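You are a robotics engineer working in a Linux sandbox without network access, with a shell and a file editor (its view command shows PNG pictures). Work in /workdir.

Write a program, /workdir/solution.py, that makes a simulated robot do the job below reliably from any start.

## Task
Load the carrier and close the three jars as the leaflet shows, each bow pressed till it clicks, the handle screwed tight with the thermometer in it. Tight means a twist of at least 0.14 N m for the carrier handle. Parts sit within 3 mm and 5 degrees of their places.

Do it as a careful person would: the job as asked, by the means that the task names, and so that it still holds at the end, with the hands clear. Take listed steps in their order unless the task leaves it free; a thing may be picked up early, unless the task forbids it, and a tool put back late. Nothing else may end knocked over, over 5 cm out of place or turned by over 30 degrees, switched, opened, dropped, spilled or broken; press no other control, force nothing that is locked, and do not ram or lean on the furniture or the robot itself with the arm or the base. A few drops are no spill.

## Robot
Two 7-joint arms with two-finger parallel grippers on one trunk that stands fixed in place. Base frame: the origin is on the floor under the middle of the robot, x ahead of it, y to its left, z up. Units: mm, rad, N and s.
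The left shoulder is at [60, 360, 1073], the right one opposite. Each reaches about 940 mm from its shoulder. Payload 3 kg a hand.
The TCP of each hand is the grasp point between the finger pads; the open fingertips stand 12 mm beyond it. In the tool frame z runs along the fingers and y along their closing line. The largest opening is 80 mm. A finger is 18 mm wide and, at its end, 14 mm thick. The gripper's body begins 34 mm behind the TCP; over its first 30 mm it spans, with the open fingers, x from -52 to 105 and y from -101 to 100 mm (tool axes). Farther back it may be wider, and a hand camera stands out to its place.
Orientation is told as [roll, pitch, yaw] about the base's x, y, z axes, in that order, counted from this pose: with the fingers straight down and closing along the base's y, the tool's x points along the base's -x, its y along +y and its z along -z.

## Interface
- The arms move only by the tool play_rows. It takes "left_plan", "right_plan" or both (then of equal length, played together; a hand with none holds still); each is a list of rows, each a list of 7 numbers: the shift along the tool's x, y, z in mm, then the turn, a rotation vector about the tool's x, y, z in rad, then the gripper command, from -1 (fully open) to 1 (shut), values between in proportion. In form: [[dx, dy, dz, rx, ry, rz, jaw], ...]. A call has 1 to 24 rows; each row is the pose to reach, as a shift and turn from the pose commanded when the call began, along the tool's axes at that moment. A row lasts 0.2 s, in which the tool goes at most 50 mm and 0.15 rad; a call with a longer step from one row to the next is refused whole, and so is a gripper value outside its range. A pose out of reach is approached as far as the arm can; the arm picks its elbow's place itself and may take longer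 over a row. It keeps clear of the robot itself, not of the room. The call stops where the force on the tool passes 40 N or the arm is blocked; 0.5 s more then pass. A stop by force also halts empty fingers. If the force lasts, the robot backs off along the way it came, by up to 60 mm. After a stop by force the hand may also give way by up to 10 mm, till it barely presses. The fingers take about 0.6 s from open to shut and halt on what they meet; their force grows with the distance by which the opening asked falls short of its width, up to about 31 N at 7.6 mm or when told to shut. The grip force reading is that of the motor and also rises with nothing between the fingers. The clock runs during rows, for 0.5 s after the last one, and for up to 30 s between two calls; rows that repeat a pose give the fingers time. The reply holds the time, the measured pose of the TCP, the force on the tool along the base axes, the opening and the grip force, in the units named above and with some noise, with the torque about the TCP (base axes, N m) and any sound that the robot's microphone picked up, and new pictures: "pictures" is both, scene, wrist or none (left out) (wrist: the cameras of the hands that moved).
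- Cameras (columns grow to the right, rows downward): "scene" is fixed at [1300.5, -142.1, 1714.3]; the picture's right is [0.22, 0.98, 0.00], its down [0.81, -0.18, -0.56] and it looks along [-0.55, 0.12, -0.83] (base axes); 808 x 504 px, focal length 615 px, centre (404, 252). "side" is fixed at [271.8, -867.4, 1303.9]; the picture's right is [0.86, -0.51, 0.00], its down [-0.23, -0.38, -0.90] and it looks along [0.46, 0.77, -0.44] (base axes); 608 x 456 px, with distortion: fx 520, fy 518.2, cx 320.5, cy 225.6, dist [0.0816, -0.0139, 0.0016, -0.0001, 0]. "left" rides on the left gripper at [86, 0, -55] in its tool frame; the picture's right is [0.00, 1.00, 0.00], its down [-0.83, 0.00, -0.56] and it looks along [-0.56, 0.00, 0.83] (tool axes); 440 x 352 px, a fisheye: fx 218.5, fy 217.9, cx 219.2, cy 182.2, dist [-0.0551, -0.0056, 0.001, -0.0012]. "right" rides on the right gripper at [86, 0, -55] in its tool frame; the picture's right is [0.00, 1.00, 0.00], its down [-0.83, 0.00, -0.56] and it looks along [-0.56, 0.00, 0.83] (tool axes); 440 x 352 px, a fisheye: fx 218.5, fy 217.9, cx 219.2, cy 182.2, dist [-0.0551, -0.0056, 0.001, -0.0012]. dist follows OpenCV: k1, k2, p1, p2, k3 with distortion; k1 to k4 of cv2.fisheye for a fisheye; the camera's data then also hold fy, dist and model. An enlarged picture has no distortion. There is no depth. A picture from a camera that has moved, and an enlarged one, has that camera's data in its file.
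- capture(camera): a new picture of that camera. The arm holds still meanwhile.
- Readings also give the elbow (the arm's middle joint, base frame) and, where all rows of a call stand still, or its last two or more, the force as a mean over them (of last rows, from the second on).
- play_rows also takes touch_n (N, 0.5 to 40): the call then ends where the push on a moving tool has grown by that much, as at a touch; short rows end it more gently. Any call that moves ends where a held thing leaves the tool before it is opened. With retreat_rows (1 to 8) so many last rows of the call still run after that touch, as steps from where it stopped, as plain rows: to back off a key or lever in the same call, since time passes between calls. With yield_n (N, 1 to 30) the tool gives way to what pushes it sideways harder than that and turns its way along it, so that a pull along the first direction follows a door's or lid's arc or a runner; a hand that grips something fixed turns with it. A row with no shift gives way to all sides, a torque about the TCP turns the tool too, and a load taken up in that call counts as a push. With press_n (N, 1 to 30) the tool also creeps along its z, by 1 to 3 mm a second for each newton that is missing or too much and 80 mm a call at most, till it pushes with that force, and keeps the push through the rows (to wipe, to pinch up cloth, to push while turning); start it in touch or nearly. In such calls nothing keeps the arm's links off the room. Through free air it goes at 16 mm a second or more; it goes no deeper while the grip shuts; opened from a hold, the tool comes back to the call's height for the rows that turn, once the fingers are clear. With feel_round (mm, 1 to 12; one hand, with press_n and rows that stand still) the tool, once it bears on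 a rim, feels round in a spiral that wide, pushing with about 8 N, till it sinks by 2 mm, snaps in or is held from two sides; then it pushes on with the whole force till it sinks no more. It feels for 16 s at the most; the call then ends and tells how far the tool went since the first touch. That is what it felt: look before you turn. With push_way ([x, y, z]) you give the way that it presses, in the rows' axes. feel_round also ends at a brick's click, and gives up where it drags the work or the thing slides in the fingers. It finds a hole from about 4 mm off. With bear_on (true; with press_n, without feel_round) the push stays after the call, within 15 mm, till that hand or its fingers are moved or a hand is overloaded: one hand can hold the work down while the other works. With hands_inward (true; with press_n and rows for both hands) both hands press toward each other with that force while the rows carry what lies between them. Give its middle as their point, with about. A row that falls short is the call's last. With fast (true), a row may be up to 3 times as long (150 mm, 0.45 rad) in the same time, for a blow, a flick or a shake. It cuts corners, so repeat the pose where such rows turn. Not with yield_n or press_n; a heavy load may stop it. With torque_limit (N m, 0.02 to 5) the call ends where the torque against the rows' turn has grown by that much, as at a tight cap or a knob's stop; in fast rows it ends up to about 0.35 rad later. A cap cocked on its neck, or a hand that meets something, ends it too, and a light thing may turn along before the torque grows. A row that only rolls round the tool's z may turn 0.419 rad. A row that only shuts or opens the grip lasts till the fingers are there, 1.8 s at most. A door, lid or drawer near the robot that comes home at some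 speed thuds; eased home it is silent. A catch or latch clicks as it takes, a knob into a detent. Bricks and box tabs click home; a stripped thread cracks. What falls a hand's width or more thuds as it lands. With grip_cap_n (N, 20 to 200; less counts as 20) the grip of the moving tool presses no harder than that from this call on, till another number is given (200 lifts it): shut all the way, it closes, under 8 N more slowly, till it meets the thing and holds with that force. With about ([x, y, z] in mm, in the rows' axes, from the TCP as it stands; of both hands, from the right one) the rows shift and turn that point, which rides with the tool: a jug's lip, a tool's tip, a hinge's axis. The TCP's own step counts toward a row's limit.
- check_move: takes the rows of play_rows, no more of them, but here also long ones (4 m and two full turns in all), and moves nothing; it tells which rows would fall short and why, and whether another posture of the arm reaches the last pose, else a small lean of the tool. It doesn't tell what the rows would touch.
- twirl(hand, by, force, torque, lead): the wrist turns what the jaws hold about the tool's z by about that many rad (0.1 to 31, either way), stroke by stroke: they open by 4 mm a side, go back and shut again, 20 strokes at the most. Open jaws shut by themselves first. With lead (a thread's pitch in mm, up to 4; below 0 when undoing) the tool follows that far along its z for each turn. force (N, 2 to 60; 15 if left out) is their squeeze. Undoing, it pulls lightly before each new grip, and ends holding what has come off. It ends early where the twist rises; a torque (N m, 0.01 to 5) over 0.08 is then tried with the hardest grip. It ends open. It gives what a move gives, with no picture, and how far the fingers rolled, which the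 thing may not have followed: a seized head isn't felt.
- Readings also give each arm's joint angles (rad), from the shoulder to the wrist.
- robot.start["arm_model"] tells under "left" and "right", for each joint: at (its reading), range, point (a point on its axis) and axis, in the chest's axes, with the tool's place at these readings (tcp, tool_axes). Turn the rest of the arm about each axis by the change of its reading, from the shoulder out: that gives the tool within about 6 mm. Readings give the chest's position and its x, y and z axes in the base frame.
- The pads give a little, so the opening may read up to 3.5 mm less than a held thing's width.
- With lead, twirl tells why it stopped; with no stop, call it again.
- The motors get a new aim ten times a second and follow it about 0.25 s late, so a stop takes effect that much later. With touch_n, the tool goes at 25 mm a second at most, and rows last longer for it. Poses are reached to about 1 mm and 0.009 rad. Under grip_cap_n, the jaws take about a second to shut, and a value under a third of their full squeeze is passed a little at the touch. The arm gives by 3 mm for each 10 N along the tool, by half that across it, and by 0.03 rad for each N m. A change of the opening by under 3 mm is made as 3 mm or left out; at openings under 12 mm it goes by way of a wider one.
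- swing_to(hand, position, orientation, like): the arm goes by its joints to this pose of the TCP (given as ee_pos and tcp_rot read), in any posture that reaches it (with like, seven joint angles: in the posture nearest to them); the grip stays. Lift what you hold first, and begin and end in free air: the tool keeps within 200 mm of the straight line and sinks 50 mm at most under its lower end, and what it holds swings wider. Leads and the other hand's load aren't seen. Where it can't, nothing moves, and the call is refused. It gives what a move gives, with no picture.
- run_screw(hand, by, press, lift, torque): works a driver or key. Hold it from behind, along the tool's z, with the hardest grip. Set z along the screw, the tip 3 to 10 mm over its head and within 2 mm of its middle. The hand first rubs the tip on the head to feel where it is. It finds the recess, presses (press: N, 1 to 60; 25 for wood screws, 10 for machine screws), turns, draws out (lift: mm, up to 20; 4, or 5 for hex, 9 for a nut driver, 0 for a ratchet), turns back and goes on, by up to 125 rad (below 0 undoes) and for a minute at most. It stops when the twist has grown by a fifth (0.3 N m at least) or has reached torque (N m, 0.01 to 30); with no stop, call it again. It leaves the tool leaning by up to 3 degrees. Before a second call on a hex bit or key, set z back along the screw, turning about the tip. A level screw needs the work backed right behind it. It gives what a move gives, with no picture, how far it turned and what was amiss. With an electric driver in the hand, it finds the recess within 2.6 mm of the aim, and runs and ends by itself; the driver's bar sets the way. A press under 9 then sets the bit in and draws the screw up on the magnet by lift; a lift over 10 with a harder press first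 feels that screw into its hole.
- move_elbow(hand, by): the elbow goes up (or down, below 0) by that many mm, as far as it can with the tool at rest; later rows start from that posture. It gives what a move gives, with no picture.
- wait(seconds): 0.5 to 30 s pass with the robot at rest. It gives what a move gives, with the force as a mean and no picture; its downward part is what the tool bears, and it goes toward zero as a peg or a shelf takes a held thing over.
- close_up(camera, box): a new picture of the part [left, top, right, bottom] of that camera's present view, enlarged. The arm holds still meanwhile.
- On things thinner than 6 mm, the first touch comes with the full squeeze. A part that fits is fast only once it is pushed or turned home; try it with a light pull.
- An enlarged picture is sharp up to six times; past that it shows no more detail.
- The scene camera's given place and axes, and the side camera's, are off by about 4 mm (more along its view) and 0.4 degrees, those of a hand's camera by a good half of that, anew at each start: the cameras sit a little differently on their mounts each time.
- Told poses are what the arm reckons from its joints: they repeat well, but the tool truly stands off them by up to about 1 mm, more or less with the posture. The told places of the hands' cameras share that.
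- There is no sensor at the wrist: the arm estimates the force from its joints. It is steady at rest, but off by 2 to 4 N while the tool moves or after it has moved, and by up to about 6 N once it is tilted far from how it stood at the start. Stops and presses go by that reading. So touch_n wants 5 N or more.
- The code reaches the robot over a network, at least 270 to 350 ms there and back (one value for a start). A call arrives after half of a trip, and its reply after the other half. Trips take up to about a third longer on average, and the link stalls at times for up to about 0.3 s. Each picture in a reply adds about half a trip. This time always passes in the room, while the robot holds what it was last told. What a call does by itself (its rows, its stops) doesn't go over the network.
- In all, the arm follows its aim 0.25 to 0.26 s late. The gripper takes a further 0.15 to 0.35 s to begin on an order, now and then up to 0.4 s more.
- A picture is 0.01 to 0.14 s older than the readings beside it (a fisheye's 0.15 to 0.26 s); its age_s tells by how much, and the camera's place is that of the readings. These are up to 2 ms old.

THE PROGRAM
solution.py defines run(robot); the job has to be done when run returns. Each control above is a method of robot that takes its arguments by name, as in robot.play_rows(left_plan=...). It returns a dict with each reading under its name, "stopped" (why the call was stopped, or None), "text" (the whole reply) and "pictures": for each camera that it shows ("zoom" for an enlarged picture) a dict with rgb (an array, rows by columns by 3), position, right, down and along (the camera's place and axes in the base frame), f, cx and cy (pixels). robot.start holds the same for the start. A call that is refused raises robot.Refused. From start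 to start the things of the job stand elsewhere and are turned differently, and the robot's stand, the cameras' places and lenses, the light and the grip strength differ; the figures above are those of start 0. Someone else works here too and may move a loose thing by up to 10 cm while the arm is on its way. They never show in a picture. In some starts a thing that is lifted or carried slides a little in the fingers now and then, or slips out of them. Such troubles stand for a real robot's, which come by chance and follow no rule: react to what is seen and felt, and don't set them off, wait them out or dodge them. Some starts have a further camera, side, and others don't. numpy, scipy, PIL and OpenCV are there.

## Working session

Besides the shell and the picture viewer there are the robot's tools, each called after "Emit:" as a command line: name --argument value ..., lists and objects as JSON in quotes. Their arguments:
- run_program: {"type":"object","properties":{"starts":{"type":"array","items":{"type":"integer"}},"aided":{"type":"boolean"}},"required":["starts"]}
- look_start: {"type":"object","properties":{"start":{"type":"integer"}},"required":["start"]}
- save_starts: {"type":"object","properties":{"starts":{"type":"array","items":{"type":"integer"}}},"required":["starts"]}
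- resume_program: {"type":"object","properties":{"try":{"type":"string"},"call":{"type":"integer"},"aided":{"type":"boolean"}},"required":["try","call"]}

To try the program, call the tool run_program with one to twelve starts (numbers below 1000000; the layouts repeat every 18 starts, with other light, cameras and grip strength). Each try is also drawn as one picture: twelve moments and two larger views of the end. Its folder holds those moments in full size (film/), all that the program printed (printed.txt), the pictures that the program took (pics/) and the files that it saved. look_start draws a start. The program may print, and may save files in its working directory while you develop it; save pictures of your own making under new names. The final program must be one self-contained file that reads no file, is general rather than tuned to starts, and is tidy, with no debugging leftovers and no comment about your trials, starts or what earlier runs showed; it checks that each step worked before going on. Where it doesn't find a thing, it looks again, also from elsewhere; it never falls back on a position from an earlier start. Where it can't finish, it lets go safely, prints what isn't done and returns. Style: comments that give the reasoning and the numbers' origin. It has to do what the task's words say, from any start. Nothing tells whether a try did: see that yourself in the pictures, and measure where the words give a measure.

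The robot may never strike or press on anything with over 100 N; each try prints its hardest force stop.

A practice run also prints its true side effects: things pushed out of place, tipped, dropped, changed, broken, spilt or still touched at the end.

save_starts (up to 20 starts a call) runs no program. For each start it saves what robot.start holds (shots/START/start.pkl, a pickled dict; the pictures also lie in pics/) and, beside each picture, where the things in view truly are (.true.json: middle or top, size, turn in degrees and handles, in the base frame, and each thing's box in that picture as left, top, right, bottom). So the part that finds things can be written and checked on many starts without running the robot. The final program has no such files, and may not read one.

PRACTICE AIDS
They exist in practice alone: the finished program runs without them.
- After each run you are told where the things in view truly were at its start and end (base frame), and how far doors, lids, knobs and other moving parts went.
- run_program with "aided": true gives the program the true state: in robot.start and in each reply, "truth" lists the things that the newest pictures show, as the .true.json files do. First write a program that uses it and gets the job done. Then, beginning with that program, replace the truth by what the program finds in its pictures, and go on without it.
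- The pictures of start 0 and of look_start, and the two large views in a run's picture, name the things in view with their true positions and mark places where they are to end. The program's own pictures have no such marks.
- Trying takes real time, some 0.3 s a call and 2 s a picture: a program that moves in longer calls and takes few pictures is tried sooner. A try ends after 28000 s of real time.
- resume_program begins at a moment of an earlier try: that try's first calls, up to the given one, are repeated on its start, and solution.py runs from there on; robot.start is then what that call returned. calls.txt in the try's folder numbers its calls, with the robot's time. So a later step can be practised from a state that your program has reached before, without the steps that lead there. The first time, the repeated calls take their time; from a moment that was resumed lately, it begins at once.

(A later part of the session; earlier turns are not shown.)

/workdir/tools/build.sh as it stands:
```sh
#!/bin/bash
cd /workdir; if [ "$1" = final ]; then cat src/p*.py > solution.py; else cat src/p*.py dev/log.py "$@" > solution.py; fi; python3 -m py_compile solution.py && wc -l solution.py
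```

```bash
cd /workdir && cp /tmp/final_v39.py solution.py && for d in $(ls -d runs/* | tail -3); do echo $d; grep " jar loose\|GOT jar\|TROUBLE\|^put_on\|^check" $d/log.txt | cut -c1-150; done
```

```text
runs/059_start59
  v018 jar loose=[4.0, 4.0, 0.5, 0.0, 0.0, 0.0] m=0.87/1.0 at=[574.5, 164.5, 778.5] d=[-0.3, -1.2, 0.0] rot=[-0.0, -0.0, 0.0] 0.2s
  v019 jar loose=[2.0, 2.0, 0.5, 0.0, 0.0, 0.0] m=0.71/1.0 at=[574.7, 164.3, 778.6] d=[0.2, -0.1, 0.1] rot=[0.0, -0.0, 0.0] 0.1s
  GOT jar@[575.0, 165.0, 779.0] left role=0 spot=[0.0, 0.0, 65.0] lean=0 w=56.9 in tool [0.2, 0.0, -2.1]
put_on left jar
  v021 jar loose=[2.0, 1.0, 2.0, 1.5, 2.5, 0.0] m=0.69/1.0 at=[633.8, 0.9, 827.1] d=[-1.2, -1.2, -0.1] rot=[0.1, -0.1, -0.0] 0.4s
  v021 jar loose=[5.0, 2.5, 5.0, 3.8, 6.3, 0.0] m=0.47/1.0 at=[632.6, 4.9, 828.9] d=[-2.4, 2.8, 1.7] rot=[1.8, 0.5, -0.0] 1.5s
check left jar@[635.0, 2.0, 784.0] 
  v022 jar loose=[1.5, 1.5, 1.0, 1.0, 1.0, 0.0] m=0.83/1.0 at=[634.1, 2.4, 783.2] d=[-0.2, -0.3, -0.3] rot=[0.2, 0.1, 0.0] 0.2s
  v024 jar loose=[4.0, 4.0, 0.5, 0.0, 0.0, 0.0] m=0.88/1.0 at=[688.7, 236.3, 778.6] d=[-1.5, -1.1, 0.1] rot=[0.0, 0.0, -0.0] 0.2s
  v025 jar loose=[2.0, 2.0, 0.5, 0.0, 0.0, 0.0] m=0.85/1.0 at=[688.6, 236.6, 778.4] d=[-0.1, 0.3, -0.2] rot=[0.0, 0.0, -0.0] 0.1s
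  GOT jar@[688.0, 236.0, 778.0] left role=0 spot=[0.0, 0.0, 65.0] lean=0 w=57.8 in tool [-0.1, -0.0, -1.6]
put_on left jar
  v027 jar loose=[2.0, 1.0, 2.0, 1.5, 2.5, 0.0] m=0.75/1.0 at=[728.3, -14.1, 818.8] d=[-1.8, -0.5, 0.2] rot=[0.1, -0.2, -0.0] 0.4s
check left jar@[730.0, -15.0, 783.0] 
  v028 jar loose=[1.5, 1.5, 1.0, 1.0, 1.0, 0.0] m=0.85/1.0 at=[729.9, -14.6, 783.7] d=[0.1, -0.3, -0.1] rot=[0.1, -0.0, 0.0] 0.1s
  v030 jar loose=[4.0, 4.0, 0.5, 0.0, 0.0, 0.0] m=0.85/1.0 at=[787.8, 262.1, 778.5] d=[-0.6, -1.9, 0.0] rot=[-0.0, -0.0, -0.0] 0.2s
  v031 jar loose=[2.0, 2.0, 0.5, 0.0, 0.0, 0.0] m=0.77/1.0 at=[787.3, 262.5, 778.5] d=[-0.5, 0.4, 0.0] rot=[-0.0, 0.0, -0.0] 0.1s
  GOT jar@[788.0, 263.0, 779.0] left role=0 spot=[0.0, 0.0, 65.0] lean=0 w=57.2 in tool [0.5, -0.0, -2.2]
put_on left jar
  v033 jar loose=[2.0, 1.0, 2.0, 1.5, 2.5, 0.0] m=0.77/1.0 at=[695.4, 76.7, 817.8] d=[-1.4, -0.1, -0.1] rot=[-0.1, -0.2, 0.0] 0.4s
check left jar@[697.0, 77.0, 783.0] 
  v034 jar loose=[1.5, 1.5, 1.0, 1.0, 1.0, 0.0] m=0.85/1.0 at=[697.2, 76.8, 783.3] d=[0.4, -0.6, -0.4] rot=[0.0, 0.0, -0.0] 0.2s
runs/060_start62
  v018 jar loose=[4.0, 4.0, 0.5, 0.0, 0.0, 0.0] m=0.90/1.0 at=[590.6, 163.9, 778.7] d=[-0.1, -0.3, 0.2] rot=[0.0, -0.0, 0.0] 0.2s
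  v019 jar loose=[2.0, 2.0, 0.5, 0.0, 0.0, 0.0] m=0.74/1.0 at=[590.5, 163.8, 778.4] d=[-0.1, -0.1, -0.3] rot=[0.0, 0.0, 0.0] 0.1s
  GOT jar@[591.0, 164.0, 778.0] left role=0 spot=[0.0, 0.0, 65.0] lean=0 w=57.7 in tool [0.1, -0.0, -1.5]
put_on left jar
  v021 jar loose=[2.0, 1.0, 2.0, 1.5, 2.5, 0.0] m=0.74/1.0 at=[654.3, -34.5, 827.0] d=[-0.3, -1.3, 0.7] rot=[0.1, -0.1, 0.0] 0.4s
  v021 jar loose=[5.0, 2.5, 5.0, 3.8, 6.2, 0.0] m=0.74/1.0 at=[654.2, -34.5, 827.0] d=[-0.3, -1.3, 0.7] rot=[0.1, -0.1, -0.0] 1.6s
check left jar@[655.0, -34.0, 784.0] 
  v022 jar loose=[1.5, 1.5, 1.0, 1.0, 1.0, 0.0] m=0.85/1.0 at=[655.4, -33.6, 783.7] d=[0.3, 0.3, -0.4] rot=[0.1, -0.1, 0.0] 0.2s
  v024 jar loose=[4.0, 4.0, 0.5, 0.0, 0.0, 0.0] m=0.88/1.0 at=[693.5, 231.3, 778.5] d=[-1.4, 1.0, 0.0] rot=[0.0, -0.0, 0.0] 0.2s
  v025 jar loose=[2.0, 2.0, 0.5, 0.0, 0.0, 0.0] m=0.79/1.0 at=[693.5, 230.9, 778.4] d=[0.0, -0.4, -0.1] rot=[0.0, -0.0, 0.0] 0.1s
  GOT jar@[694.0, 231.0, 778.0] left role=0 spot=[0.0, 0.0, 65.0] lean=0 w=56.7 in tool [-0.9, -0.0, -2.5]
put_on left jar
  v027 jar loose=[2.0, 1.0, 2.0, 1.5, 2.5, 0.0] m=0.73/1.0 at=[739.8, 13.5, 826.5] d=[-0.8, 0.2, 0.3] rot=[0.2, -0.1, 0.0] 0.4s
  v027 jar loose=[5.0, 2.5, 5.0, 3.8, 6.2, 0.0] m=0.73/1.0 at=[739.8, 13.5, 826.5] d=[-0.8, 0.2, 0.3] rot=[0.2, -0.1, 0.0] 1.6s
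check left jar@[740.0, 14.0, 784.0] 
  v028 jar loose=[1.5, 1.5, 1.0, 1.0, 1.0, 0.0] m=0.82/1.0 at=[740.5, 13.3, 783.5] d=[0.6, -0.0, -0.3] rot=[0.0, -0.0, 0.0] 0.2s
  v030 jar loose=[4.0, 4.0, 0.5, 0.0, 0.0, 0.0] m=0.82/1.0 at=[850.7, 247.8, 778.5] d=[-0.7, 0.3, 0.1] rot=[-0.0, -0.0, 0.0] 0.2s
  v031 jar loose=[2.0, 2.0, 0.5, 0.0, 0.0, 0.0] m=0.67/1.0 at=[850.4, 247.5, 778.6] d=[-0.3, -0.3, 0.0] rot=[0.0, -0.0, 0.0] 0.1s
  GOT jar@[851.0, 248.0, 779.0] left role=0 spot=[0.0, 0.0, 65.0] lean=10 w=57.0 in tool [-0.3, -0.0, -2.0]
put_on left jar
  v033 jar loose=[2.3, 1.0, 2.3, 1.7, 2.5, 0.0] m=0.73/1.0 at=[655.3, 62.8, 818.9] d=[-0.8, -0.9, 0.6] rot=[-0.1, -0.4, 0.0] 0.4s
  v033 jar loose=[5.8, 2.5, 5.8, 4.4, 6.2, 0.0] m=0.72/1.0 at=[655.3, 62.8, 818.9] d=[-0.8, -0.9, 0.6] rot=[-0.1, -0.4, 0.0] 1.7s
check left jar@[657.0, 63.0, 784.0] 
  v034 jar loose=[1.5, 1.5, 1.0, 1.0, 1.0, 0.0] m=0.87/1.0 at=[657.2, 63.7, 783.3] d=[0.3, 0.7, -0.5] rot=[-0.0, 0.0, -0.0] 0.2s
runs/061_start54
  v018 jar loose=[4.0, 4.0, 0.5, 0.0, 0.0, 0.0] m=0.84/1.0 at=[592.8, 431.6, 778.3] d=[-0.6, -0.1, -0.1] rot=[-0.0, -0.0, 0.0] 0.2s
  v019 jar loose=[2.0, 2.0, 0.5, 0.0, 0.0, 0.0] m=0.76/1.0 at=[592.9, 431.3, 778.1] d=[0.1, -0.2, -0.2] rot=[-0.0, -0.0, -0.0] 0.1s
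  GOT jar@[592.0, 431.0, 778.0] left role=0 spot=[0.0, 0.0, 65.0] lean=0 w=57.6 in tool [-1.0, -0.0, -1.8]
put_on left jar
  v021 jar loose=[2.0, 1.0, 2.0, 1.5, 2.5, 0.0] m=0.72/1.0 at=[641.3, -89.4, 826.2] d=[-0.8, 0.1, 0.1] rot=[-0.1, -0.4, -0.0] 0.4s
  v021 jar loose=[5.0, 2.5, 5.0, 3.8, 6.3, 0.0] m=0.73/1.0 at=[641.3, -89.3, 826.2] d=[-0.8, 0.1, 0.1] rot=[-0.1, -0.4, -0.0] 1.7s
check left jar@[642.0, -90.0, 784.0] 
  v022 jar loose=[1.5, 1.5, 1.0, 1.0, 1.0, 0.0] m=0.83/1.0 at=[641.4, -89.2, 783.3] d=[-0.6, 0.1, -0.6] rot=[-0.0, 0.0, 0.0] 0.2s
  v024 jar loose=[4.0, 4.0, 0.5, 0.0, 0.0, 0.0] m=0.91/1.0 at=[744.1, 102.5, 778.4] d=[-0.8, 0.1, -0.1] rot=[0.0, 0.0, 0.0] 0.2s
  v025 jar loose=[2.0, 2.0, 0.5, 0.0, 0.0, 0.0] m=0.75/1.0 at=[744.4, 102.7, 778.4] d=[0.3, 0.2, -0.0] rot=[-0.0, 0.0, 0.0] 0.1s
  GOT jar@[744.0, 103.0, 778.0] left role=0 spot=[0.0, 0.0, 65.0] lean=0 w=57.6 in tool [-0.1, 0.0, -1.7]
put_on left jar
  v027 jar loose=[2.0, 1.0, 2.0, 1.5, 2.5, 0.0] m=0.66/1.0 at=[727.8, -46.4, 819.3] d=[-0.8, -0.2, 0.7] rot=[-0.2, -0.1, -0.0] 0.4s
  v027 jar loose=[5.0, 2.5, 5.0, 3.8, 6.2, 0.0] m=0.66/1.0 at=[727.8, -46.3, 819.4] d=[-0.9, -0.1, 0.7] rot=[-0.1, -0.0, -0.0] 1.9s
check left jar@[729.0, -46.0, 784.0] 
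  v028 jar loose=[1.5, 1.5, 1.0, 1.0, 1.0, 0.0] m=0.83/1.0 at=[729.6, -46.5, 783.3] d=[0.5, -0.1, -0.4] rot=[-0.0, 0.1, 0.0] 0.2s
  v030 jar loose=[4.0, 4.0, 0.5, 0.0, 0.0, 0.0] m=0.91/1.0 at=[811.9, 250.5, 778.5] d=[-0.1, -0.7, -0.0] rot=[-0.0, 0.0, 0.0] 0.2s
  v031 jar loose=[2.0, 2.0, 0.5, 0.0, 0.0, 0.0] m=0.78/1.0 at=[811.8, 250.6, 778.4] d=[-0.0, 0.1, -0.0] rot=[-0.0, 0.0, 0.0] 0.1s
  GOT jar@[812.0, 251.0, 778.0] left role=0 spot=[0.0, 0.0, 65.0] lean=0 w=57.2 in tool [-0.3, 0.0, -2.1]
put_on left jar
  v033 jar loose=[2.0, 1.0, 2.0, 1.5, 2.5, 0.0] m=0.71/1.0 at=[648.3, 8.4, 818.4] d=[-0.6, -0.3, -0.0] rot=[0.1, -0.4, -0.0] 0.4s
  v033 jar loose=[5.0, 2.5, 5.0, 3.8, 6.3, 0.0] m=0.71/1.0 at=[648.3, 8.4, 818.4] d=[-0.6, -0.3, -0.0] rot=[0.1, -0.4, -0.0] 1.7s
check left jar@[649.0, 8.0, 784.0] 
  v034 jar loose=[1.5, 1.5, 1.0, 1.0, 1.0, 0.0] m=0.83/1.0 at=[649.3, 8.3, 783.2] d=[0.7, 0.5, -0.3] rot=[-0.1, 0.1, 0.0] 0.2s
```

```bash
cd /workdir && tools/build.sh final && rm -rf /tmp/src_v40 && cp -r src /tmp/src_v40 && cp solution.py /tmp/final_v40.py && md5sum solution.py && diff /tmp/final_v39.py solution.py; awk 'length>120' solution.py | wc -l; python3 -m pyflakes solution.py 2>&1 | head; (timeout 540 python3 tools/sim.py 0 17 2 2 2>&1 | cut -c1-220 | tail -40)
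```

```text
1908 solution.py
1fdb02bd0dbada805019a52999514e26  solution.py
996a997,1000
>     def spans(self, grasp):
>         """Whether the fingers' gap is the part's width, within the 3.5 mm that the pads give."""
>         return abs(self.reading("gripper_width") - grasp.width) <= 3.5
> 
1001c1005
<             if abs(self.reading("gripper_width") - grasp.width) > 3.5:
---
>             if not self.spans(grasp):
1023a1028,1038
>     def check_empty(self, thing, offset):
>         """A part that was let go may cling to an open finger and rise with it; shutting the fingers tells.
>         Then it counts as the load again, so that it isn't run into other things."""
>         opening = self.opening
>         self.open(0)
>         if self.spans(self.grasp) and self.span() > 2:      # empty fingers shut to 0
>             thing.put(self.pose @ offset, None)
>             self.grip(thing, self.grasp)
>             raise Trouble(f"the {thing.shape.name} clings to the {self.name} hand")
>         self.open(opening)
> 
1104c1119,1120
<     JAR: [(PLACE, on_axis(50), EY, -UP, 57, 76, 7, 4, 50),                             # the flange
---
>     # The flange is the widest part; it has to lie well on the pads, which end 7 mm behind the TCP.
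>     JAR: [(PLACE, on_axis(65), EY, -UP, 57, 76, -2, 4, 50),                            # the flange
1620c1636
<         thing, tool = arm.load, self.resting_pose(arm)
---
>         thing, offset, tool = arm.load, arm.load.offset, self.resting_pose(arm)
1625a1642
>         arm.check_empty(thing, offset)
1772a1790
>         offset = thing.offset
1774c1792,1796
<         self.check(arm, thing, carrier.pose @ place)
---
>         try:
>             self.check(arm, thing, carrier.pose @ place)
>         except Trouble:
>             arm.check_empty(thing, offset)
>             raise
1833c1855
<             twist, held = arm.reading("torque")[2], abs(arm.reading("gripper_width") - grasp.width) < 3.5
---
>             twist, held = arm.reading("torque")[2], arm.spans(grasp)
0
python3.13: No module named pyflakes
0 ok 353 picks 23 24s ['drop lid [ 661. -354.  755.] z1.0', 'move jar [763. 260. 778.]', 'drop ring [ 798. -167.  742.] z1.0', 'move lid [611. 483. 747.]'] []
1 ok 360 picks 23 21s ['move jar [713. 472. 778.]', 'drop lid [ 736. -283.  755.] z1.0', 'move lid [799. 270. 747.]', 'drop bow [ 600. -251.  754.] z0.0'] []
2 ok 401 picks 26 29s ['drop jar [715. 226. 778.] z1.0', 'move jar [624. 197. 778.]', 'drop lid [ 595. -112.  747.] z1.0', 'move bow [847. 197. 746.]'] []
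3 ok 338 picks 22 18s ['drop ring [ 622. -150.  759.] z1.0', 'drop bow [715. 528. 746.] z0.0', 'move bow [652. 498. 746.]', 'move bow [798. 355. 746.]'] []
4 FAIL 436 picks 35 124s ['drop ring [ 787. -168.  759.] z1.0', 'move ring [ 733. -182.  759.]', 'move bow [703. 173. 746.]', 'drop bow [768. 269. 760.] z-1.0'] ['bow r811 dc350 z747 up0.0']
5 ok 339 picks 22 21s ['move ring [ 710. -221.  750.]', 'drop lid [560. 396. 747.] z1.0', 'move bow [783. 315. 746.]', 'drop bow [768. 566. 746.] z0.0'] []
6 FAIL 460 picks 20 17s ['drop jar [ 611. -645.  778.] z1.0', 'move ring [ 726. -304.  759.]', 'drop ring [ 849. -303.  759.] z1.0'] ['no handle is to be seen']
7 ok 348 picks 23 32s ['move jar [708. 244. 778.]', 'drop ring [ 670. -112.  759.] z1.0', 'move lid [674. 261. 747.]', 'drop lid [702.  87. 752.] z1.0'] []
8 ok 324 picks 22 19s ['move lid [815. 578. 747.]', 'drop lid [791. 407. 747.] z1.0', 'drop bow [670. 260. 760.] z1.0', 'move bow [928. 336. 746.]'] []
src:800: UserWarning: Gimbal lock detected. Setting third angle to zero since it is not possible to uniquely determine all angles.
9 ok 366 picks 23 24s ['drop lid [640. -72. 747.] z1.0', 'move jar [626.  72. 778.]', 'move ring [ 731. -316.  759.]', 'drop lid [ 625. -567.  747.] z-1.0'] []
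10 FAIL 462 picks 21 15s ['move ring [ 799. -190.  759.]', 'move bow [636. 211. 746.]', 'drop bow [644. 233. 746.] z0.0', 'drop bow [780. 218. 762.] z-0.9', 'topple'] ['no handle is to be seen']
11 ok 303 picks 19 16s ['move lid [746. 224. 747.]', 'drop lid [718. 178. 747.] z1.0', 'drop bow [735. 337. 746.] z0.0'] []
12 ok 387 picks 24 21s ['drop jar [785. 179. 769.] z0.0', 'move jar [845. 303. 778.]', 'move lid [ 681. -598.  747.]', 'drop bow [691. 438. 746.] z0.0'] []
13 ok 344 picks 22 21s ['drop jar [727. 189. 769.] z0.0', 'drop ring [ 650. -114.  759.] z1.0', 'move ring [ 754. -161.  759.]', 'move lid [695. 254. 747.]'] []
14 ok 307 picks 19 19s ['drop jar [696. 229. 769.] z0.0', 'move jar [754. 326. 778.]', 'drop jar [768. 393. 778.] z1.0', 'move lid [701. 231. 747.]'] []
15 ok 338 picks 22 18s ['drop jar [846. 224. 778.] z1.0', 'move ring [ 711. -243.  759.]', 'move bow [837. 181. 746.]', 'drop bow [842. 161. 762.] z-0.9', 'topple'] []
16 ok 323 picks 21 17s ['drop jar [765. 193. 778.] z1.0', 'drop jar [748.  57. 778.] z1.0', 'move bow [673. 287. 746.]', 'move bow [679. 163. 746.]'] []
17 ok 366 picks 23 23s ['move jar [660. 487. 778.]', 'drop jar [ 551. -501.  769.] z0.0', 'move ring [ 600. -214.  759.]', 'drop bow [667. 353. 746.] z0.0'] []
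```

Emit:
run_program --starts '[66,67,68,69,70,71,72,73,74,75,76,77]'

```text
start 66: the program ran to its end; ended at 1263 s after 568 calls; force stops 0; side effects: none; picture: runs/062_start66/film.png
truly, at the start (base frame, mm): jar carrier middle [774.0, -49.0, 751.0], turned -149.0 degrees; small jar of apricots middle [591.0, 63.0, 778.0], turned 67.0 degrees; rubber ring middle [664.0, -303.0, 758.0], turned -83.0 degrees; glass lid middle [594.0, -163.0, 746.0], turned 6.0 degrees; small jar of apricots middle [751.0, 147.0, 778.0], turned -90.0 degrees; rubber ring middle [753.0, -292.0, 758.0], turned -83.0 degrees; glass lid middle [937.0, 347.0, 746.0], turned -180.0 degrees; small jar of apricots middle [912.0, 195.0, 778.0], turned 149.0 degrees; rubber ring middle [842.0, -281.0, 758.0], turned -83.0 degrees; glass lid middle [618.0, 151.0, 746.0], turned -91.0 degrees; dial thermometer middle [571.0, -383.0, 761.0], turned -16.0 degrees; spring bow middle [642.0, 411.0, 746.0], turned 90.0 degrees; spring bow middle [871.0, 436.0, 746.0], turned -62.0 degrees; spring bow middle [618.0, 300.0, 746.0], turned 111.0 degrees; carrier handle middle [840.0, -357.0, 762.0], turned 59.0 degrees; draining board middle [760.0, -346.0, 765.0], turned -83.0 degrees
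truly, at the end (base frame, mm): jar carrier middle [689.0, -1.0, 751.0], turned -149.0 degrees; small jar of apricots middle [633.0, -2.0, 783.0], turned 121.0 degrees; rubber ring middle [633.0, -2.0, 813.0], turned -86.0 degrees; glass lid middle [717.0, -49.0, 821.0], turned -15.0 degrees; small jar of apricots middle [718.0, -49.0, 783.0], turned -89.0 degrees; rubber ring middle [717.0, -49.0, 813.0], turned -88.0 degrees; glass lid middle [715.0, 49.0, 821.0], turned -89.0 degrees; small jar of apricots middle [715.0, 49.0, 783.0], turned 113.0 degrees; rubber ring middle [715.0, 49.0, 813.0], turned -56.0 degrees; glass lid middle [634.0, -2.0, 821.0], turned -175.0 degrees; dial thermometer middle [690.0, 0.0, 855.0], turned -165.0 degrees; spring bow middle [718.0, -49.0, 824.0], turned -89.0 degrees; spring bow middle [715.0, 49.0, 824.0], turned -89.0 degrees; spring bow middle [633.0, -2.0, 824.0], turned -89.0 degrees; carrier handle middle [689.0, -1.0, 818.0], turned -164.0 degrees; draining board middle [759.0, -345.0, 765.0], turned -82.0 degrees
again: the ring doesn't sit right
again: the ring slipped from the right hand
done

start 67: the program ran to its end; ended at 1191 s after 516 calls; force stops 0; side effects: none; picture: runs/062_start67/film.png
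truly, at the start (base frame, mm): jar carrier middle [759.0, 43.0, 751.0], turned -87.0 degrees; small jar of apricots middle [629.0, 405.0, 778.0], turned 17.0 degrees; rubber ring middle [641.0, -144.0, 758.0], turned -91.0 degrees; glass lid middle [603.0, 156.0, 746.0], turned 74.0 degrees; small jar of apricots middle [759.0, 221.0, 778.0], turned -70.0 degrees; rubber ring middle [731.0, -146.0, 758.0], turned -91.0 degrees; glass lid middle [919.0, 373.0, 746.0], turned 129.0 degrees; small jar of apricots middle [849.0, 221.0, 778.0], turned 166.0 degrees; rubber ring middle [821.0, -147.0, 758.0], turned -91.0 degrees; glass lid middle [826.0, 406.0, 746.0], turned 115.0 degrees; dial thermometer middle [724.0, -387.0, 761.0], turned 59.0 degrees; spring bow middle [584.0, 524.0, 746.0], turned 170.0 degrees; spring bow middle [584.0, 254.0, 746.0], turned 167.0 degrees; spring bow middle [730.0, 482.0, 746.0], turned -129.0 degrees; carrier handle middle [575.0, -165.0, 758.0], turned 29.0 degrees; draining board middle [730.0, -201.0, 765.0], turned -91.0 degrees
truly, at the end (base frame, mm): jar carrier middle [686.0, 16.0, 751.0], turned -92.0 degrees; small jar of apricots middle [656.0, -32.0, 783.0], turned -30.0 degrees; rubber ring middle [656.0, -33.0, 813.0], turned -96.0 degrees; glass lid middle [655.0, -32.0, 821.0], turned 80.0 degrees; small jar of apricots middle [741.0, 13.0, 783.0], turned -72.0 degrees; rubber ring middle [741.0, 13.0, 813.0], turned -93.0 degrees; glass lid middle [660.0, 65.0, 821.0], turned 74.0 degrees; small jar of apricots middle [659.0, 64.0, 783.0], turned 164.0 degrees; rubber ring middle [659.0, 64.0, 813.0], turned -92.0 degrees; glass lid middle [741.0, 14.0, 821.0], turned 120.0 degrees; dial thermometer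 middle [687.0, 16.0, 855.0], turned -172.0 degrees; spring bow middle [741.0, 13.0, 824.0], turned -32.0 degrees; spring bow middle [656.0, -32.0, 824.0], turned -32.0 degrees; spring bow middle [659.0, 64.0, 824.0], turned -32.0 degrees; carrier handle middle [686.0, 16.0, 818.0], turned 175.0 degrees; draining board middle [730.0, -201.0, 765.0], turned -91.0 degrees
again: the bow slipped from the left hand
again: the bow isn't between the fingers
again: the bow slipped from the left hand
done

start 68: the program ran to its end; ended at 1030 s after 456 calls; force stops 0; side effects: none; picture: runs/062_start68/film.png
truly, at the start (base frame, mm): jar carrier middle [628.0, -94.0, 751.0], turned 7.0 degrees; small jar of apricots middle [585.0, 262.0, 778.0], turned -133.0 degrees; rubber ring middle [646.0, -320.0, 758.0], turned -100.0 degrees; glass lid middle [653.0, 62.0, 746.0], turned -6.0 degrees; small jar of apricots middle [860.0, 271.0, 778.0], turned -24.0 degrees; rubber ring middle [735.0, -335.0, 758.0], turned -100.0 degrees; glass lid middle [842.0, -103.0, 746.0], turned 64.0 degrees; small jar of apricots middle [676.0, 202.0, 778.0], turned 90.0 degrees; rubber ring middle [823.0, -350.0, 758.0], turned -100.0 degrees; glass lid middle [838.0, 154.0, 746.0], turned -83.0 degrees; dial thermometer middle [604.0, -461.0, 760.0], turned -141.0 degrees; spring bow middle [583.0, 389.0, 746.0], turned -171.0 degrees; spring bow middle [699.0, 278.0, 746.0], turned 9.0 degrees; spring bow middle [759.0, 146.0, 746.0], turned 61.0 degrees; carrier handle middle [660.0, -515.0, 757.0], turned 30.0 degrees; draining board middle [726.0, -389.0, 765.0], turned -100.0 degrees
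truly, at the end (base frame, mm): jar carrier middle [627.0, -95.0, 751.0], turned 7.0 degrees; small jar of apricots middle [620.0, -40.0, 783.0], turned -15.0 degrees; rubber ring middle [620.0, -39.0, 813.0], turned -112.0 degrees; glass lid middle [620.0, -40.0, 821.0], turned 1.0 degrees; small jar of apricots middle [678.0, -118.0, 783.0], turned -32.0 degrees; rubber ring middle [582.0, -129.0, 813.0], turned -110.0 degrees; glass lid middle [678.0, -117.0, 821.0], turned 71.0 degrees; small jar of apricots middle [582.0, -129.0, 783.0], turned 89.0 degrees; rubber ring middle [678.0, -118.0, 813.0], turned -101.0 degrees; glass lid middle [582.0, -129.0, 821.0], turned -115.0 degrees; dial thermometer middle [627.0, -96.0, 855.0], turned 173.0 degrees; spring bow middle [582.0, -129.0, 824.0], turned 7.0 degrees; spring bow middle [620.0, -40.0, 824.0], turned 7.0 degrees; spring bow middle [678.0, -118.0, 824.0], turned 7.0 degrees; carrier handle middle [627.0, -95.0, 818.0], turned -172.0 degrees; draining board middle [726.0, -389.0, 765.0], turned -100.0 degrees
done

start 69: the program ran to its end; ended at 1151 s after 515 calls; force stops 0; side effects: none; picture: runs/062_start69/film.png
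truly, at the start (base frame, mm): jar carrier middle [795.0, -73.0, 751.0], turned 177.0 degrees; small jar of apricots middle [605.0, -20.0, 778.0], turned 41.0 degrees; rubber ring middle [603.0, -280.0, 758.0], turned -92.0 degrees; glass lid middle [676.0, 306.0, 746.0], turned -118.0 degrees; small jar of apricots middle [605.0, -161.0, 778.0], turned 113.0 degrees; rubber ring middle [693.0, -283.0, 758.0], turned -92.0 degrees; glass lid middle [776.0, 331.0, 746.0], turned -125.0 degrees; small jar of apricots middle [632.0, 117.0, 778.0], turned -165.0 degrees; rubber ring middle [783.0, -286.0, 758.0], turned -92.0 degrees; glass lid middle [595.0, 425.0, 746.0], turned -119.0 degrees; dial thermometer middle [597.0, -414.0, 769.0], turned 23.0 degrees; spring bow middle [789.0, 218.0, 746.0], turned 122.0 degrees; spring bow middle [736.0, 79.0, 746.0], turned -80.0 degrees; spring bow middle [860.0, 98.0, 746.0], turned -25.0 degrees; carrier handle middle [731.0, -431.0, 758.0], turned -173.0 degrees; draining board middle [691.0, -338.0, 765.0], turned -92.0 degrees
truly, at the end (base frame, mm): jar carrier middle [690.0, -38.0, 751.0], turned -179.0 degrees; small jar of apricots middle [690.0, -94.0, 783.0], turned 94.0 degrees; rubber ring middle [642.0, -10.0, 813.0], turned -101.0 degrees; glass lid middle [690.0, -94.0, 821.0], turned -117.0 degrees; small jar of apricots middle [642.0, -10.0, 783.0], turned 160.0 degrees; rubber ring middle [690.0, -94.0, 813.0], turned -102.0 degrees; glass lid middle [739.0, -9.0, 821.0], turned -117.0 degrees; small jar of apricots middle [739.0, -10.0, 783.0], turned -157.0 degrees; rubber ring middle [739.0, -9.0, 813.0], turned -93.0 degrees; glass lid middle [642.0, -10.0, 821.0], turned -112.0 degrees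; dial thermometer middle [690.0, -38.0, 855.0], turned -177.0 degrees; spring bow middle [642.0, -10.0, 824.0], turned 61.0 degrees; spring bow middle [690.0, -94.0, 824.0], turned 60.0 degrees; spring bow middle [739.0, -10.0, 824.0], turned 60.0 degrees; carrier handle middle [690.0, -38.0, 818.0], turned -164.0 degrees; draining board middle [691.0, -338.0, 765.0], turned -92.0 degrees
done

start 70: the program ran to its end; ended at 1206 s after 519 calls; force stops 0; side effects: none; picture: runs/062_start70/film.png
truly, at the start (base frame, mm): jar carrier middle [800.0, -69.0, 751.0], turned 12.0 degrees; small jar of apricots middle [639.0, 22.0, 778.0], turned 9.0 degrees; rubber ring middle [640.0, -255.0, 758.0], turned -90.0 degrees; glass lid middle [871.0, 405.0, 746.0], turned 145.0 degrees; small jar of apricots middle [621.0, -79.0, 778.0], turned 40.0 degrees; rubber ring middle [730.0, -255.0, 758.0], turned -90.0 degrees; glass lid middle [743.0, 270.0, 746.0], turned 67.0 degrees; small jar of apricots middle [609.0, 205.0, 778.0], turned 153.0 degrees; rubber ring middle [820.0, -255.0, 758.0], turned -90.0 degrees; glass lid middle [783.0, 158.0, 746.0], turned -143.0 degrees; dial thermometer middle [797.0, -503.0, 761.0], turned -124.0 degrees; spring bow middle [584.0, 363.0, 746.0], turned 149.0 degrees; spring bow middle [790.0, 403.0, 746.0], turned 83.0 degrees; spring bow middle [878.0, 233.0, 746.0], turned -51.0 degrees; carrier handle middle [810.0, -382.0, 762.0], turned -64.0 degrees; draining board middle [730.0, -310.0, 765.0], turned -90.0 degrees
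truly, at the end (base frame, mm): jar carrier middle [681.0, -16.0, 751.0], turned 5.0 degrees; small jar of apricots middle [635.0, -48.0, 783.0], turned 14.0 degrees; rubber ring middle [635.0, -49.0, 813.0], turned -100.0 degrees; glass lid middle [675.0, 39.0, 821.0], turned 98.0 degrees; small jar of apricots middle [732.0, -39.0, 783.0], turned 23.0 degrees; rubber ring middle [731.0, -39.0, 813.0], turned -93.0 degrees; glass lid middle [635.0, -48.0, 821.0], turned 73.0 degrees; small jar of apricots middle [676.0, 40.0, 783.0], turned 165.0 degrees; rubber ring middle [676.0, 40.0, 813.0], turned -76.0 degrees; glass lid middle [731.0, -39.0, 821.0], turned -138.0 degrees; dial thermometer middle [682.0, -16.0, 855.0], turned -169.0 degrees; spring bow middle [635.0, -48.0, 824.0], turned -55.0 degrees; spring bow middle [732.0, -39.0, 824.0], turned -55.0 degrees; spring bow middle [676.0, 40.0, 824.0], turned -55.0 degrees; carrier handle middle [681.0, -16.0, 818.0], turned -163.0 degrees; draining board middle [734.0, -312.0, 765.0], turned -90.0 degrees
done

start 71: the program ran to its end; ended at 1203 s after 540 calls; force stops 0; side effects: none; picture: runs/062_start71/film.png
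truly, at the start (base frame, mm): jar carrier middle [789.0, -76.0, 751.0], turned -89.0 degrees; small jar of apricots middle [726.0, 317.0, 778.0], turned -79.0 degrees; rubber ring middle [642.0, -243.0, 758.0], turned -92.0 degrees; glass lid middle [626.0, -119.0, 746.0], turned -103.0 degrees; small jar of apricots middle [677.0, 134.0, 778.0], turned 101.0 degrees; rubber ring middle [732.0, -246.0, 758.0], turned -92.0 degrees; glass lid middle [718.0, 231.0, 746.0], turned -82.0 degrees; small jar of apricots middle [864.0, 147.0, 778.0], turned -167.0 degrees; rubber ring middle [822.0, -250.0, 758.0], turned -92.0 degrees; glass lid middle [845.0, 248.0, 746.0], turned 59.0 degrees; dial thermometer middle [930.0, -410.0, 761.0], turned 160.0 degrees; spring bow middle [805.0, 451.0, 746.0], turned 100.0 degrees; spring bow middle [640.0, 36.0, 746.0], turned 169.0 degrees; spring bow middle [571.0, 283.0, 746.0], turned 172.0 degrees; carrier handle middle [654.0, -312.0, 762.0], turned -120.0 degrees; draining board middle [730.0, -301.0, 765.0], turned -92.0 degrees
truly, at the end (base frame, mm): jar carrier middle [687.0, -31.0, 751.0], turned -93.0 degrees; small jar of apricots middle [658.0, -78.0, 783.0], turned -74.0 degrees; rubber ring middle [657.0, -78.0, 813.0], turned -97.0 degrees; glass lid middle [744.0, -34.0, 821.0], turned -120.0 degrees; small jar of apricots middle [744.0, -34.0, 783.0], turned 106.0 degrees; rubber ring middle [744.0, -34.0, 813.0], turned -96.0 degrees; glass lid middle [658.0, -78.0, 821.0], turned -76.0 degrees; small jar of apricots middle [662.0, 18.0, 783.0], turned -160.0 degrees; rubber ring middle [662.0, 18.0, 813.0], turned -73.0 degrees; glass lid middle [661.0, 19.0, 821.0], turned 58.0 degrees; dial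 thermometer middle [688.0, -31.0, 855.0], turned -179.0 degrees; spring bow middle [662.0, 18.0, 824.0], turned -31.0 degrees; spring bow middle [658.0, -78.0, 824.0], turned 147.0 degrees; spring bow middle [744.0, -34.0, 824.0], turned -33.0 degrees; carrier handle middle [687.0, -31.0, 818.0], turned -162.0 degrees; draining board middle [731.0, -301.0, 765.0], turned -92.0 degrees
again: the jar slipped from the left hand
again: the bow slipped from the left hand
done

start 72: the program ran to its end; ended at 1222 s after 537 calls; force stops 2, the hardest at 40 N; side effects: none; picture: runs/062_start72/film.png
truly, at the start (base frame, mm): jar carrier middle [787.0, -53.0, 751.0], turned -88.0 degrees; small jar of apricots middle [745.0, 103.0, 778.0], turned 71.0 degrees; rubber ring middle [663.0, -249.0, 758.0], turned -91.0 degrees; glass lid middle [589.0, 86.0, 746.0], turned 49.0 degrees; small jar of apricots middle [593.0, 432.0, 778.0], turned 124.0 degrees; rubber ring middle [753.0, -251.0, 758.0], turned -91.0 degrees; glass lid middle [858.0, 108.0, 746.0], turned 125.0 degrees; small jar of apricots middle [812.0, 251.0, 778.0], turned 21.0 degrees; rubber ring middle [843.0, -252.0, 758.0], turned -91.0 degrees; glass lid middle [633.0, 305.0, 746.0], turned -27.0 degrees; dial thermometer middle [767.0, -327.0, 769.0], turned 1.0 degrees; spring bow middle [682.0, 213.0, 746.0], turned -99.0 degrees; spring bow middle [701.0, 436.0, 746.0], turned 176.0 degrees; spring bow middle [793.0, 384.0, 746.0], turned -134.0 degrees; carrier handle middle [875.0, -471.0, 754.0], turned -85.0 degrees; draining board middle [753.0, -306.0, 765.0], turned -91.0 degrees
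truly, at the end (base frame, mm): jar carrier middle [673.0, -41.0, 751.0], turned -93.0 degrees; small jar of apricots middle [728.0, -44.0, 783.0], turned 74.0 degrees; rubber ring middle [642.0, -89.0, 813.0], turned -99.0 degrees; glass lid middle [727.0, -44.0, 821.0], turned 36.0 degrees; small jar of apricots middle [642.0, -88.0, 783.0], turned 129.0 degrees; rubber ring middle [728.0, -45.0, 813.0], turned -97.0 degrees; glass lid middle [647.0, 10.0, 821.0], turned 69.0 degrees; small jar of apricots middle [647.0, 9.0, 783.0], turned 17.0 degrees; rubber ring middle [647.0, 10.0, 813.0], turned -157.0 degrees; glass lid middle [641.0, -89.0, 821.0], turned -23.0 degrees; dial thermometer middle [672.0, -41.0, 855.0], turned 176.0 degrees; spring bow middle [642.0, -88.0, 824.0], turned -33.0 degrees; spring bow middle [728.0, -44.0, 824.0], turned -34.0 degrees; spring bow middle [647.0, 9.0, 824.0], turned -33.0 degrees; carrier handle middle [673.0, -41.0, 818.0], turned -168.0 degrees; draining board middle [753.0, -306.0, 765.0], turned -91.0 degrees
again: the ring doesn't sit right
again: stopped in row 1 (left hand): the force on the tool passed its limit at 40 N (the readings are from after the stop); the commanded pose is now the measured one
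again: the handle doesn't sit right
done

start 73: the program ran to its end; ended at 1243 s after 544 calls; force stops 0; side effects: none; picture: runs/062_start73/film.png
truly, at the start (base frame, mm): jar carrier middle [777.0, 34.0, 751.0], turned -167.0 degrees; small jar of apricots middle [582.0, 498.0, 778.0], turned 27.0 degrees; rubber ring middle [630.0, -204.0, 758.0], turned -75.0 degrees; glass lid middle [679.0, 335.0, 746.0], turned -172.0 degrees; small jar of apricots middle [833.0, 196.0, 778.0], turned -102.0 degrees; rubber ring middle [717.0, -181.0, 758.0], turned -75.0 degrees; glass lid middle [792.0, 299.0, 746.0], turned 133.0 degrees; small jar of apricots middle [918.0, 380.0, 778.0], turned -106.0 degrees; rubber ring middle [805.0, -159.0, 758.0], turned -75.0 degrees; glass lid middle [610.0, 44.0, 746.0], turned 13.0 degrees; dial thermometer middle [889.0, -254.0, 769.0], turned -15.0 degrees; spring bow middle [571.0, 308.0, 746.0], turned -100.0 degrees; spring bow middle [697.0, 214.0, 746.0], turned 89.0 degrees; spring bow middle [794.0, 479.0, 746.0], turned -137.0 degrees; carrier handle middle [657.0, -333.0, 762.0], turned -75.0 degrees; draining board middle [731.0, -235.0, 765.0], turned -75.0 degrees
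truly, at the end (base frame, mm): jar carrier middle [695.0, -5.0, 751.0], turned -164.0 degrees; small jar of apricots middle [640.0, 8.0, 783.0], turned -21.0 degrees; rubber ring middle [640.0, 9.0, 813.0], turned -79.0 degrees; glass lid middle [639.0, 8.0, 821.0], turned -162.0 degrees; small jar of apricots middle [711.0, -59.0, 783.0], turned -115.0 degrees; rubber ring middle [710.0, -59.0, 813.0], turned -83.0 degrees; glass lid middle [711.0, -59.0, 821.0], turned 128.0 degrees; small jar of apricots middle [734.0, 35.0, 783.0], turned -32.0 degrees; rubber ring middle [734.0, 35.0, 813.0], turned -73.0 degrees; glass lid middle [734.0, 35.0, 821.0], turned 60.0 degrees; dial thermometer middle [696.0, -6.0, 855.0], turned -176.0 degrees; spring bow middle [711.0, -59.0, 824.0], turned -103.0 degrees; spring bow middle [640.0, 8.0, 824.0], turned 76.0 degrees; spring bow middle [734.0, 35.0, 824.0], turned 76.0 degrees; carrier handle middle [695.0, -5.0, 818.0], turned -161.0 degrees; draining board middle [731.0, -235.0, 765.0], turned -75.0 degrees
again: the left hand met something over the jar
done

start 74: the program ran to its end; ended at 1229 s after 530 calls; force stops 0; side effects: none; picture: runs/062_start74/film.png
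truly, at the start (base frame, mm): jar carrier middle [739.0, -105.0, 751.0], turned -89.0 degrees; small jar of apricots middle [589.0, -139.0, 778.0], turned -124.0 degrees; rubber ring middle [625.0, -274.0, 758.0], turned -89.0 degrees; glass lid middle [658.0, 326.0, 746.0], turned -69.0 degrees; small jar of apricots middle [587.0, 57.0, 778.0], turned -74.0 degrees; rubber ring middle [715.0, -273.0, 758.0], turned -89.0 degrees; glass lid middle [827.0, 194.0, 746.0], turned 118.0 degrees; small jar of apricots middle [779.0, 61.0, 778.0], turned 68.0 degrees; rubber ring middle [805.0, -271.0, 758.0], turned -89.0 degrees; glass lid middle [700.0, 167.0, 746.0], turned -92.0 degrees; dial thermometer middle [821.0, -522.0, 761.0], turned -76.0 degrees; spring bow middle [588.0, -42.0, 746.0], turned -90.0 degrees; spring bow middle [639.0, 245.0, 746.0], turned -5.0 degrees; spring bow middle [784.0, 333.0, 746.0], turned 82.0 degrees; carrier handle middle [872.0, -422.0, 758.0], turned -145.0 degrees; draining board middle [716.0, -328.0, 765.0], turned -89.0 degrees
truly, at the end (base frame, mm): jar carrier middle [663.0, -64.0, 751.0], turned -93.0 degrees; small jar of apricots middle [719.0, -67.0, 783.0], turned -142.0 degrees; rubber ring middle [631.0, -112.0, 813.0], turned -110.0 degrees; glass lid middle [631.0, -110.0, 821.0], turned -65.0 degrees; small jar of apricots middle [632.0, -111.0, 783.0], turned -70.0 degrees; rubber ring middle [719.0, -67.0, 813.0], turned -84.0 degrees; glass lid middle [637.0, -14.0, 821.0], turned 115.0 degrees; small jar of apricots middle [638.0, -14.0, 783.0], turned 79.0 degrees; rubber ring middle [637.0, -14.0, 813.0], turned -80.0 degrees; glass lid middle [719.0, -67.0, 821.0], turned -88.0 degrees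; dial thermometer middle [663.0, -63.0, 855.0], turned -142.0 degrees; spring bow middle [719.0, -67.0, 824.0], turned -33.0 degrees; spring bow middle [632.0, -111.0, 824.0], turned -33.0 degrees; spring bow middle [638.0, -14.0, 824.0], turned -33.0 degrees; carrier handle middle [663.0, -64.0, 818.0], turned -168.0 degrees; draining board middle [716.0, -328.0, 765.0], turned -89.0 degrees
again: the right hand met something over the carrier
done

start 75: the program ran to its end; ended at 1100 s after 502 calls; force stops 0; side effects: none; picture: runs/062_start75/film.png
truly, at the start (base frame, mm): jar carrier middle [746.0, 38.0, 751.0], turned 90.0 degrees; small jar of apricots middle [581.0, 15.0, 778.0], turned -28.0 degrees; rubber ring middle [630.0, -200.0, 758.0], turned -92.0 degrees; glass lid middle [578.0, 106.0, 746.0], turned -174.0 degrees; small jar of apricots middle [950.0, 321.0, 778.0], turned -126.0 degrees; rubber ring middle [720.0, -202.0, 758.0], turned -92.0 degrees; glass lid middle [743.0, 311.0, 746.0], turned -83.0 degrees; small jar of apricots middle [833.0, 250.0, 778.0], turned -88.0 degrees; rubber ring middle [810.0, -205.0, 758.0], turned -92.0 degrees; glass lid middle [798.0, 411.0, 746.0], turned -133.0 degrees; dial thermometer middle [651.0, -419.0, 752.0], turned 161.0 degrees; spring bow middle [723.0, 201.0, 746.0], turned -165.0 degrees; spring bow middle [637.0, 421.0, 746.0], turned 177.0 degrees; spring bow middle [620.0, 203.0, 746.0], turned 38.0 degrees; carrier handle middle [839.0, -387.0, 758.0], turned -152.0 degrees; draining board middle [718.0, -257.0, 765.0], turned -92.0 degrees
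truly, at the end (base frame, mm): jar carrier middle [690.0, 5.0, 751.0], turned 94.0 degrees; small jar of apricots middle [634.0, 3.0, 783.0], turned -32.0 degrees; rubber ring middle [633.0, 3.0, 813.0], turned -92.0 degrees; glass lid middle [633.0, 3.0, 821.0], turned -170.0 degrees; small jar of apricots middle [714.0, 55.0, 783.0], turned -174.0 degrees; rubber ring middle [720.0, -42.0, 813.0], turned -95.0 degrees; glass lid middle [719.0, -42.0, 821.0], turned -71.0 degrees; small jar of apricots middle [720.0, -42.0, 783.0], turned -91.0 degrees; rubber ring middle [714.0, 55.0, 813.0], turned -89.0 degrees; glass lid middle [714.0, 55.0, 821.0], turned -129.0 degrees; dial thermometer middle [690.0, 6.0, 855.0], turned 179.0 degrees; spring bow middle [714.0, 55.0, 824.0], turned -87.0 degrees; spring bow middle [720.0, -42.0, 824.0], turned -86.0 degrees; spring bow middle [634.0, 3.0, 824.0], turned -86.0 degrees; carrier handle middle [690.0, 5.0, 818.0], turned -150.0 degrees; draining board middle [718.0, -257.0, 765.0], turned -92.0 degrees
done

start 76: the program ran to its end; ended at 1116 s after 506 calls; force stops 0; side effects: none; picture: runs/062_start76/film.png
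truly, at the start (base frame, mm): jar carrier middle [776.0, 34.0, 751.0], turned -97.0 degrees; small jar of apricots middle [685.0, 425.0, 778.0], turned 15.0 degrees; rubber ring middle [637.0, -186.0, 758.0], turned -98.0 degrees; glass lid middle [587.0, 31.0, 746.0], turned -33.0 degrees; small jar of apricots middle [794.0, 200.0, 778.0], turned 142.0 degrees; rubber ring middle [726.0, -199.0, 758.0], turned -98.0 degrees; glass lid middle [631.0, 335.0, 746.0], turned 0.0 degrees; small jar of apricots middle [678.0, 219.0, 778.0], turned 25.0 degrees; rubber ring middle [815.0, -212.0, 758.0], turned -98.0 degrees; glass lid middle [765.0, 294.0, 746.0], turned -102.0 degrees; dial thermometer middle [758.0, -286.0, 769.0], turned 111.0 degrees; spring bow middle [770.0, 510.0, 746.0], turned -93.0 degrees; spring bow middle [563.0, 426.0, 746.0], turned -100.0 degrees; spring bow middle [807.0, 384.0, 746.0], turned -129.0 degrees; carrier handle middle [725.0, -363.0, 757.0], turned 23.0 degrees; draining board middle [718.0, -253.0, 765.0], turned -98.0 degrees
truly, at the end (base frame, mm): jar carrier middle [692.0, 6.0, 751.0], turned -101.0 degrees; small jar of apricots middle [654.0, -36.0, 783.0], turned 26.0 degrees; rubber ring middle [655.0, -37.0, 813.0], turned -114.0 degrees; glass lid middle [654.0, -36.0, 821.0], turned 24.0 degrees; small jar of apricots middle [674.0, 59.0, 783.0], turned 138.0 degrees; rubber ring middle [746.0, -5.0, 813.0], turned -99.0 degrees; glass lid middle [746.0, -4.0, 821.0], turned 4.0 degrees; small jar of apricots middle [746.0, -5.0, 783.0], turned 28.0 degrees; rubber ring middle [674.0, 59.0, 813.0], turned -96.0 degrees; glass lid middle [673.0, 60.0, 821.0], turned -105.0 degrees; dial thermometer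 middle [693.0, 6.0, 855.0], turned -152.0 degrees; spring bow middle [654.0, -36.0, 824.0], turned -41.0 degrees; spring bow middle [746.0, -5.0, 824.0], turned -41.0 degrees; spring bow middle [674.0, 59.0, 824.0], turned -41.0 degrees; carrier handle middle [692.0, 6.0, 818.0], turned -161.0 degrees; draining board middle [718.0, -253.0, 765.0], turned -98.0 degrees
done

start 77: the program ran to its end; ended at 1017 s after 468 calls; force stops 0; side effects: none; picture: runs/062_start77/film.png
truly, at the start (base frame, mm): jar carrier middle [763.0, 49.0, 751.0], turned -13.0 degrees; small jar of apricots middle [691.0, 237.0, 778.0], turned -102.0 degrees; rubber ring middle [665.0, -150.0, 758.0], turned -88.0 degrees; glass lid middle [683.0, 340.0, 746.0], turned -102.0 degrees; small jar of apricots middle [576.0, 164.0, 778.0], turned 169.0 degrees; rubber ring middle [755.0, -147.0, 758.0], turned -88.0 degrees; glass lid middle [606.0, 490.0, 746.0], turned 135.0 degrees; small jar of apricots middle [789.0, 262.0, 778.0], turned -7.0 degrees; rubber ring middle [845.0, -143.0, 758.0], turned -88.0 degrees; glass lid middle [884.0, 293.0, 746.0], turned 49.0 degrees; dial thermometer middle [771.0, -407.0, 761.0], turned -163.0 degrees; spring bow middle [592.0, 386.0, 746.0], turned -9.0 degrees; spring bow middle [739.0, 471.0, 746.0], turned 90.0 degrees; spring bow middle [822.0, 400.0, 746.0], turned -91.0 degrees; carrier handle middle [600.0, -372.0, 754.0], turned 50.0 degrees; draining board middle [757.0, -202.0, 765.0], turned -88.0 degrees
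truly, at the end (base frame, mm): jar carrier middle [690.0, 16.0, 751.0], turned -16.0 degrees; small jar of apricots middle [728.0, -24.0, 783.0], turned -102.0 degrees; rubber ring middle [634.0, 2.0, 813.0], turned -95.0 degrees; glass lid middle [727.0, -24.0, 821.0], turned -94.0 degrees; small jar of apricots middle [634.0, 2.0, 783.0], turned 123.0 degrees; rubber ring middle [728.0, -25.0, 813.0], turned -92.0 degrees; glass lid middle [634.0, 2.0, 821.0], turned 142.0 degrees; small jar of apricots middle [705.0, 69.0, 783.0], turned -8.0 degrees; rubber ring middle [705.0, 70.0, 813.0], turned -99.0 degrees; glass lid middle [704.0, 69.0, 821.0], turned 3.0 degrees; dial thermometer middle [689.0, 16.0, 855.0], turned -163.0 degrees; spring bow middle [634.0, 2.0, 824.0], turned -76.0 degrees; spring bow middle [728.0, -24.0, 824.0], turned -76.0 degrees; spring bow middle [705.0, 69.0, 824.0], turned -76.0 degrees; carrier handle middle [690.0, 16.0, 818.0], turned -166.0 degrees; draining board middle [757.0, -202.0, 765.0], turned -88.0 degrees
done
```

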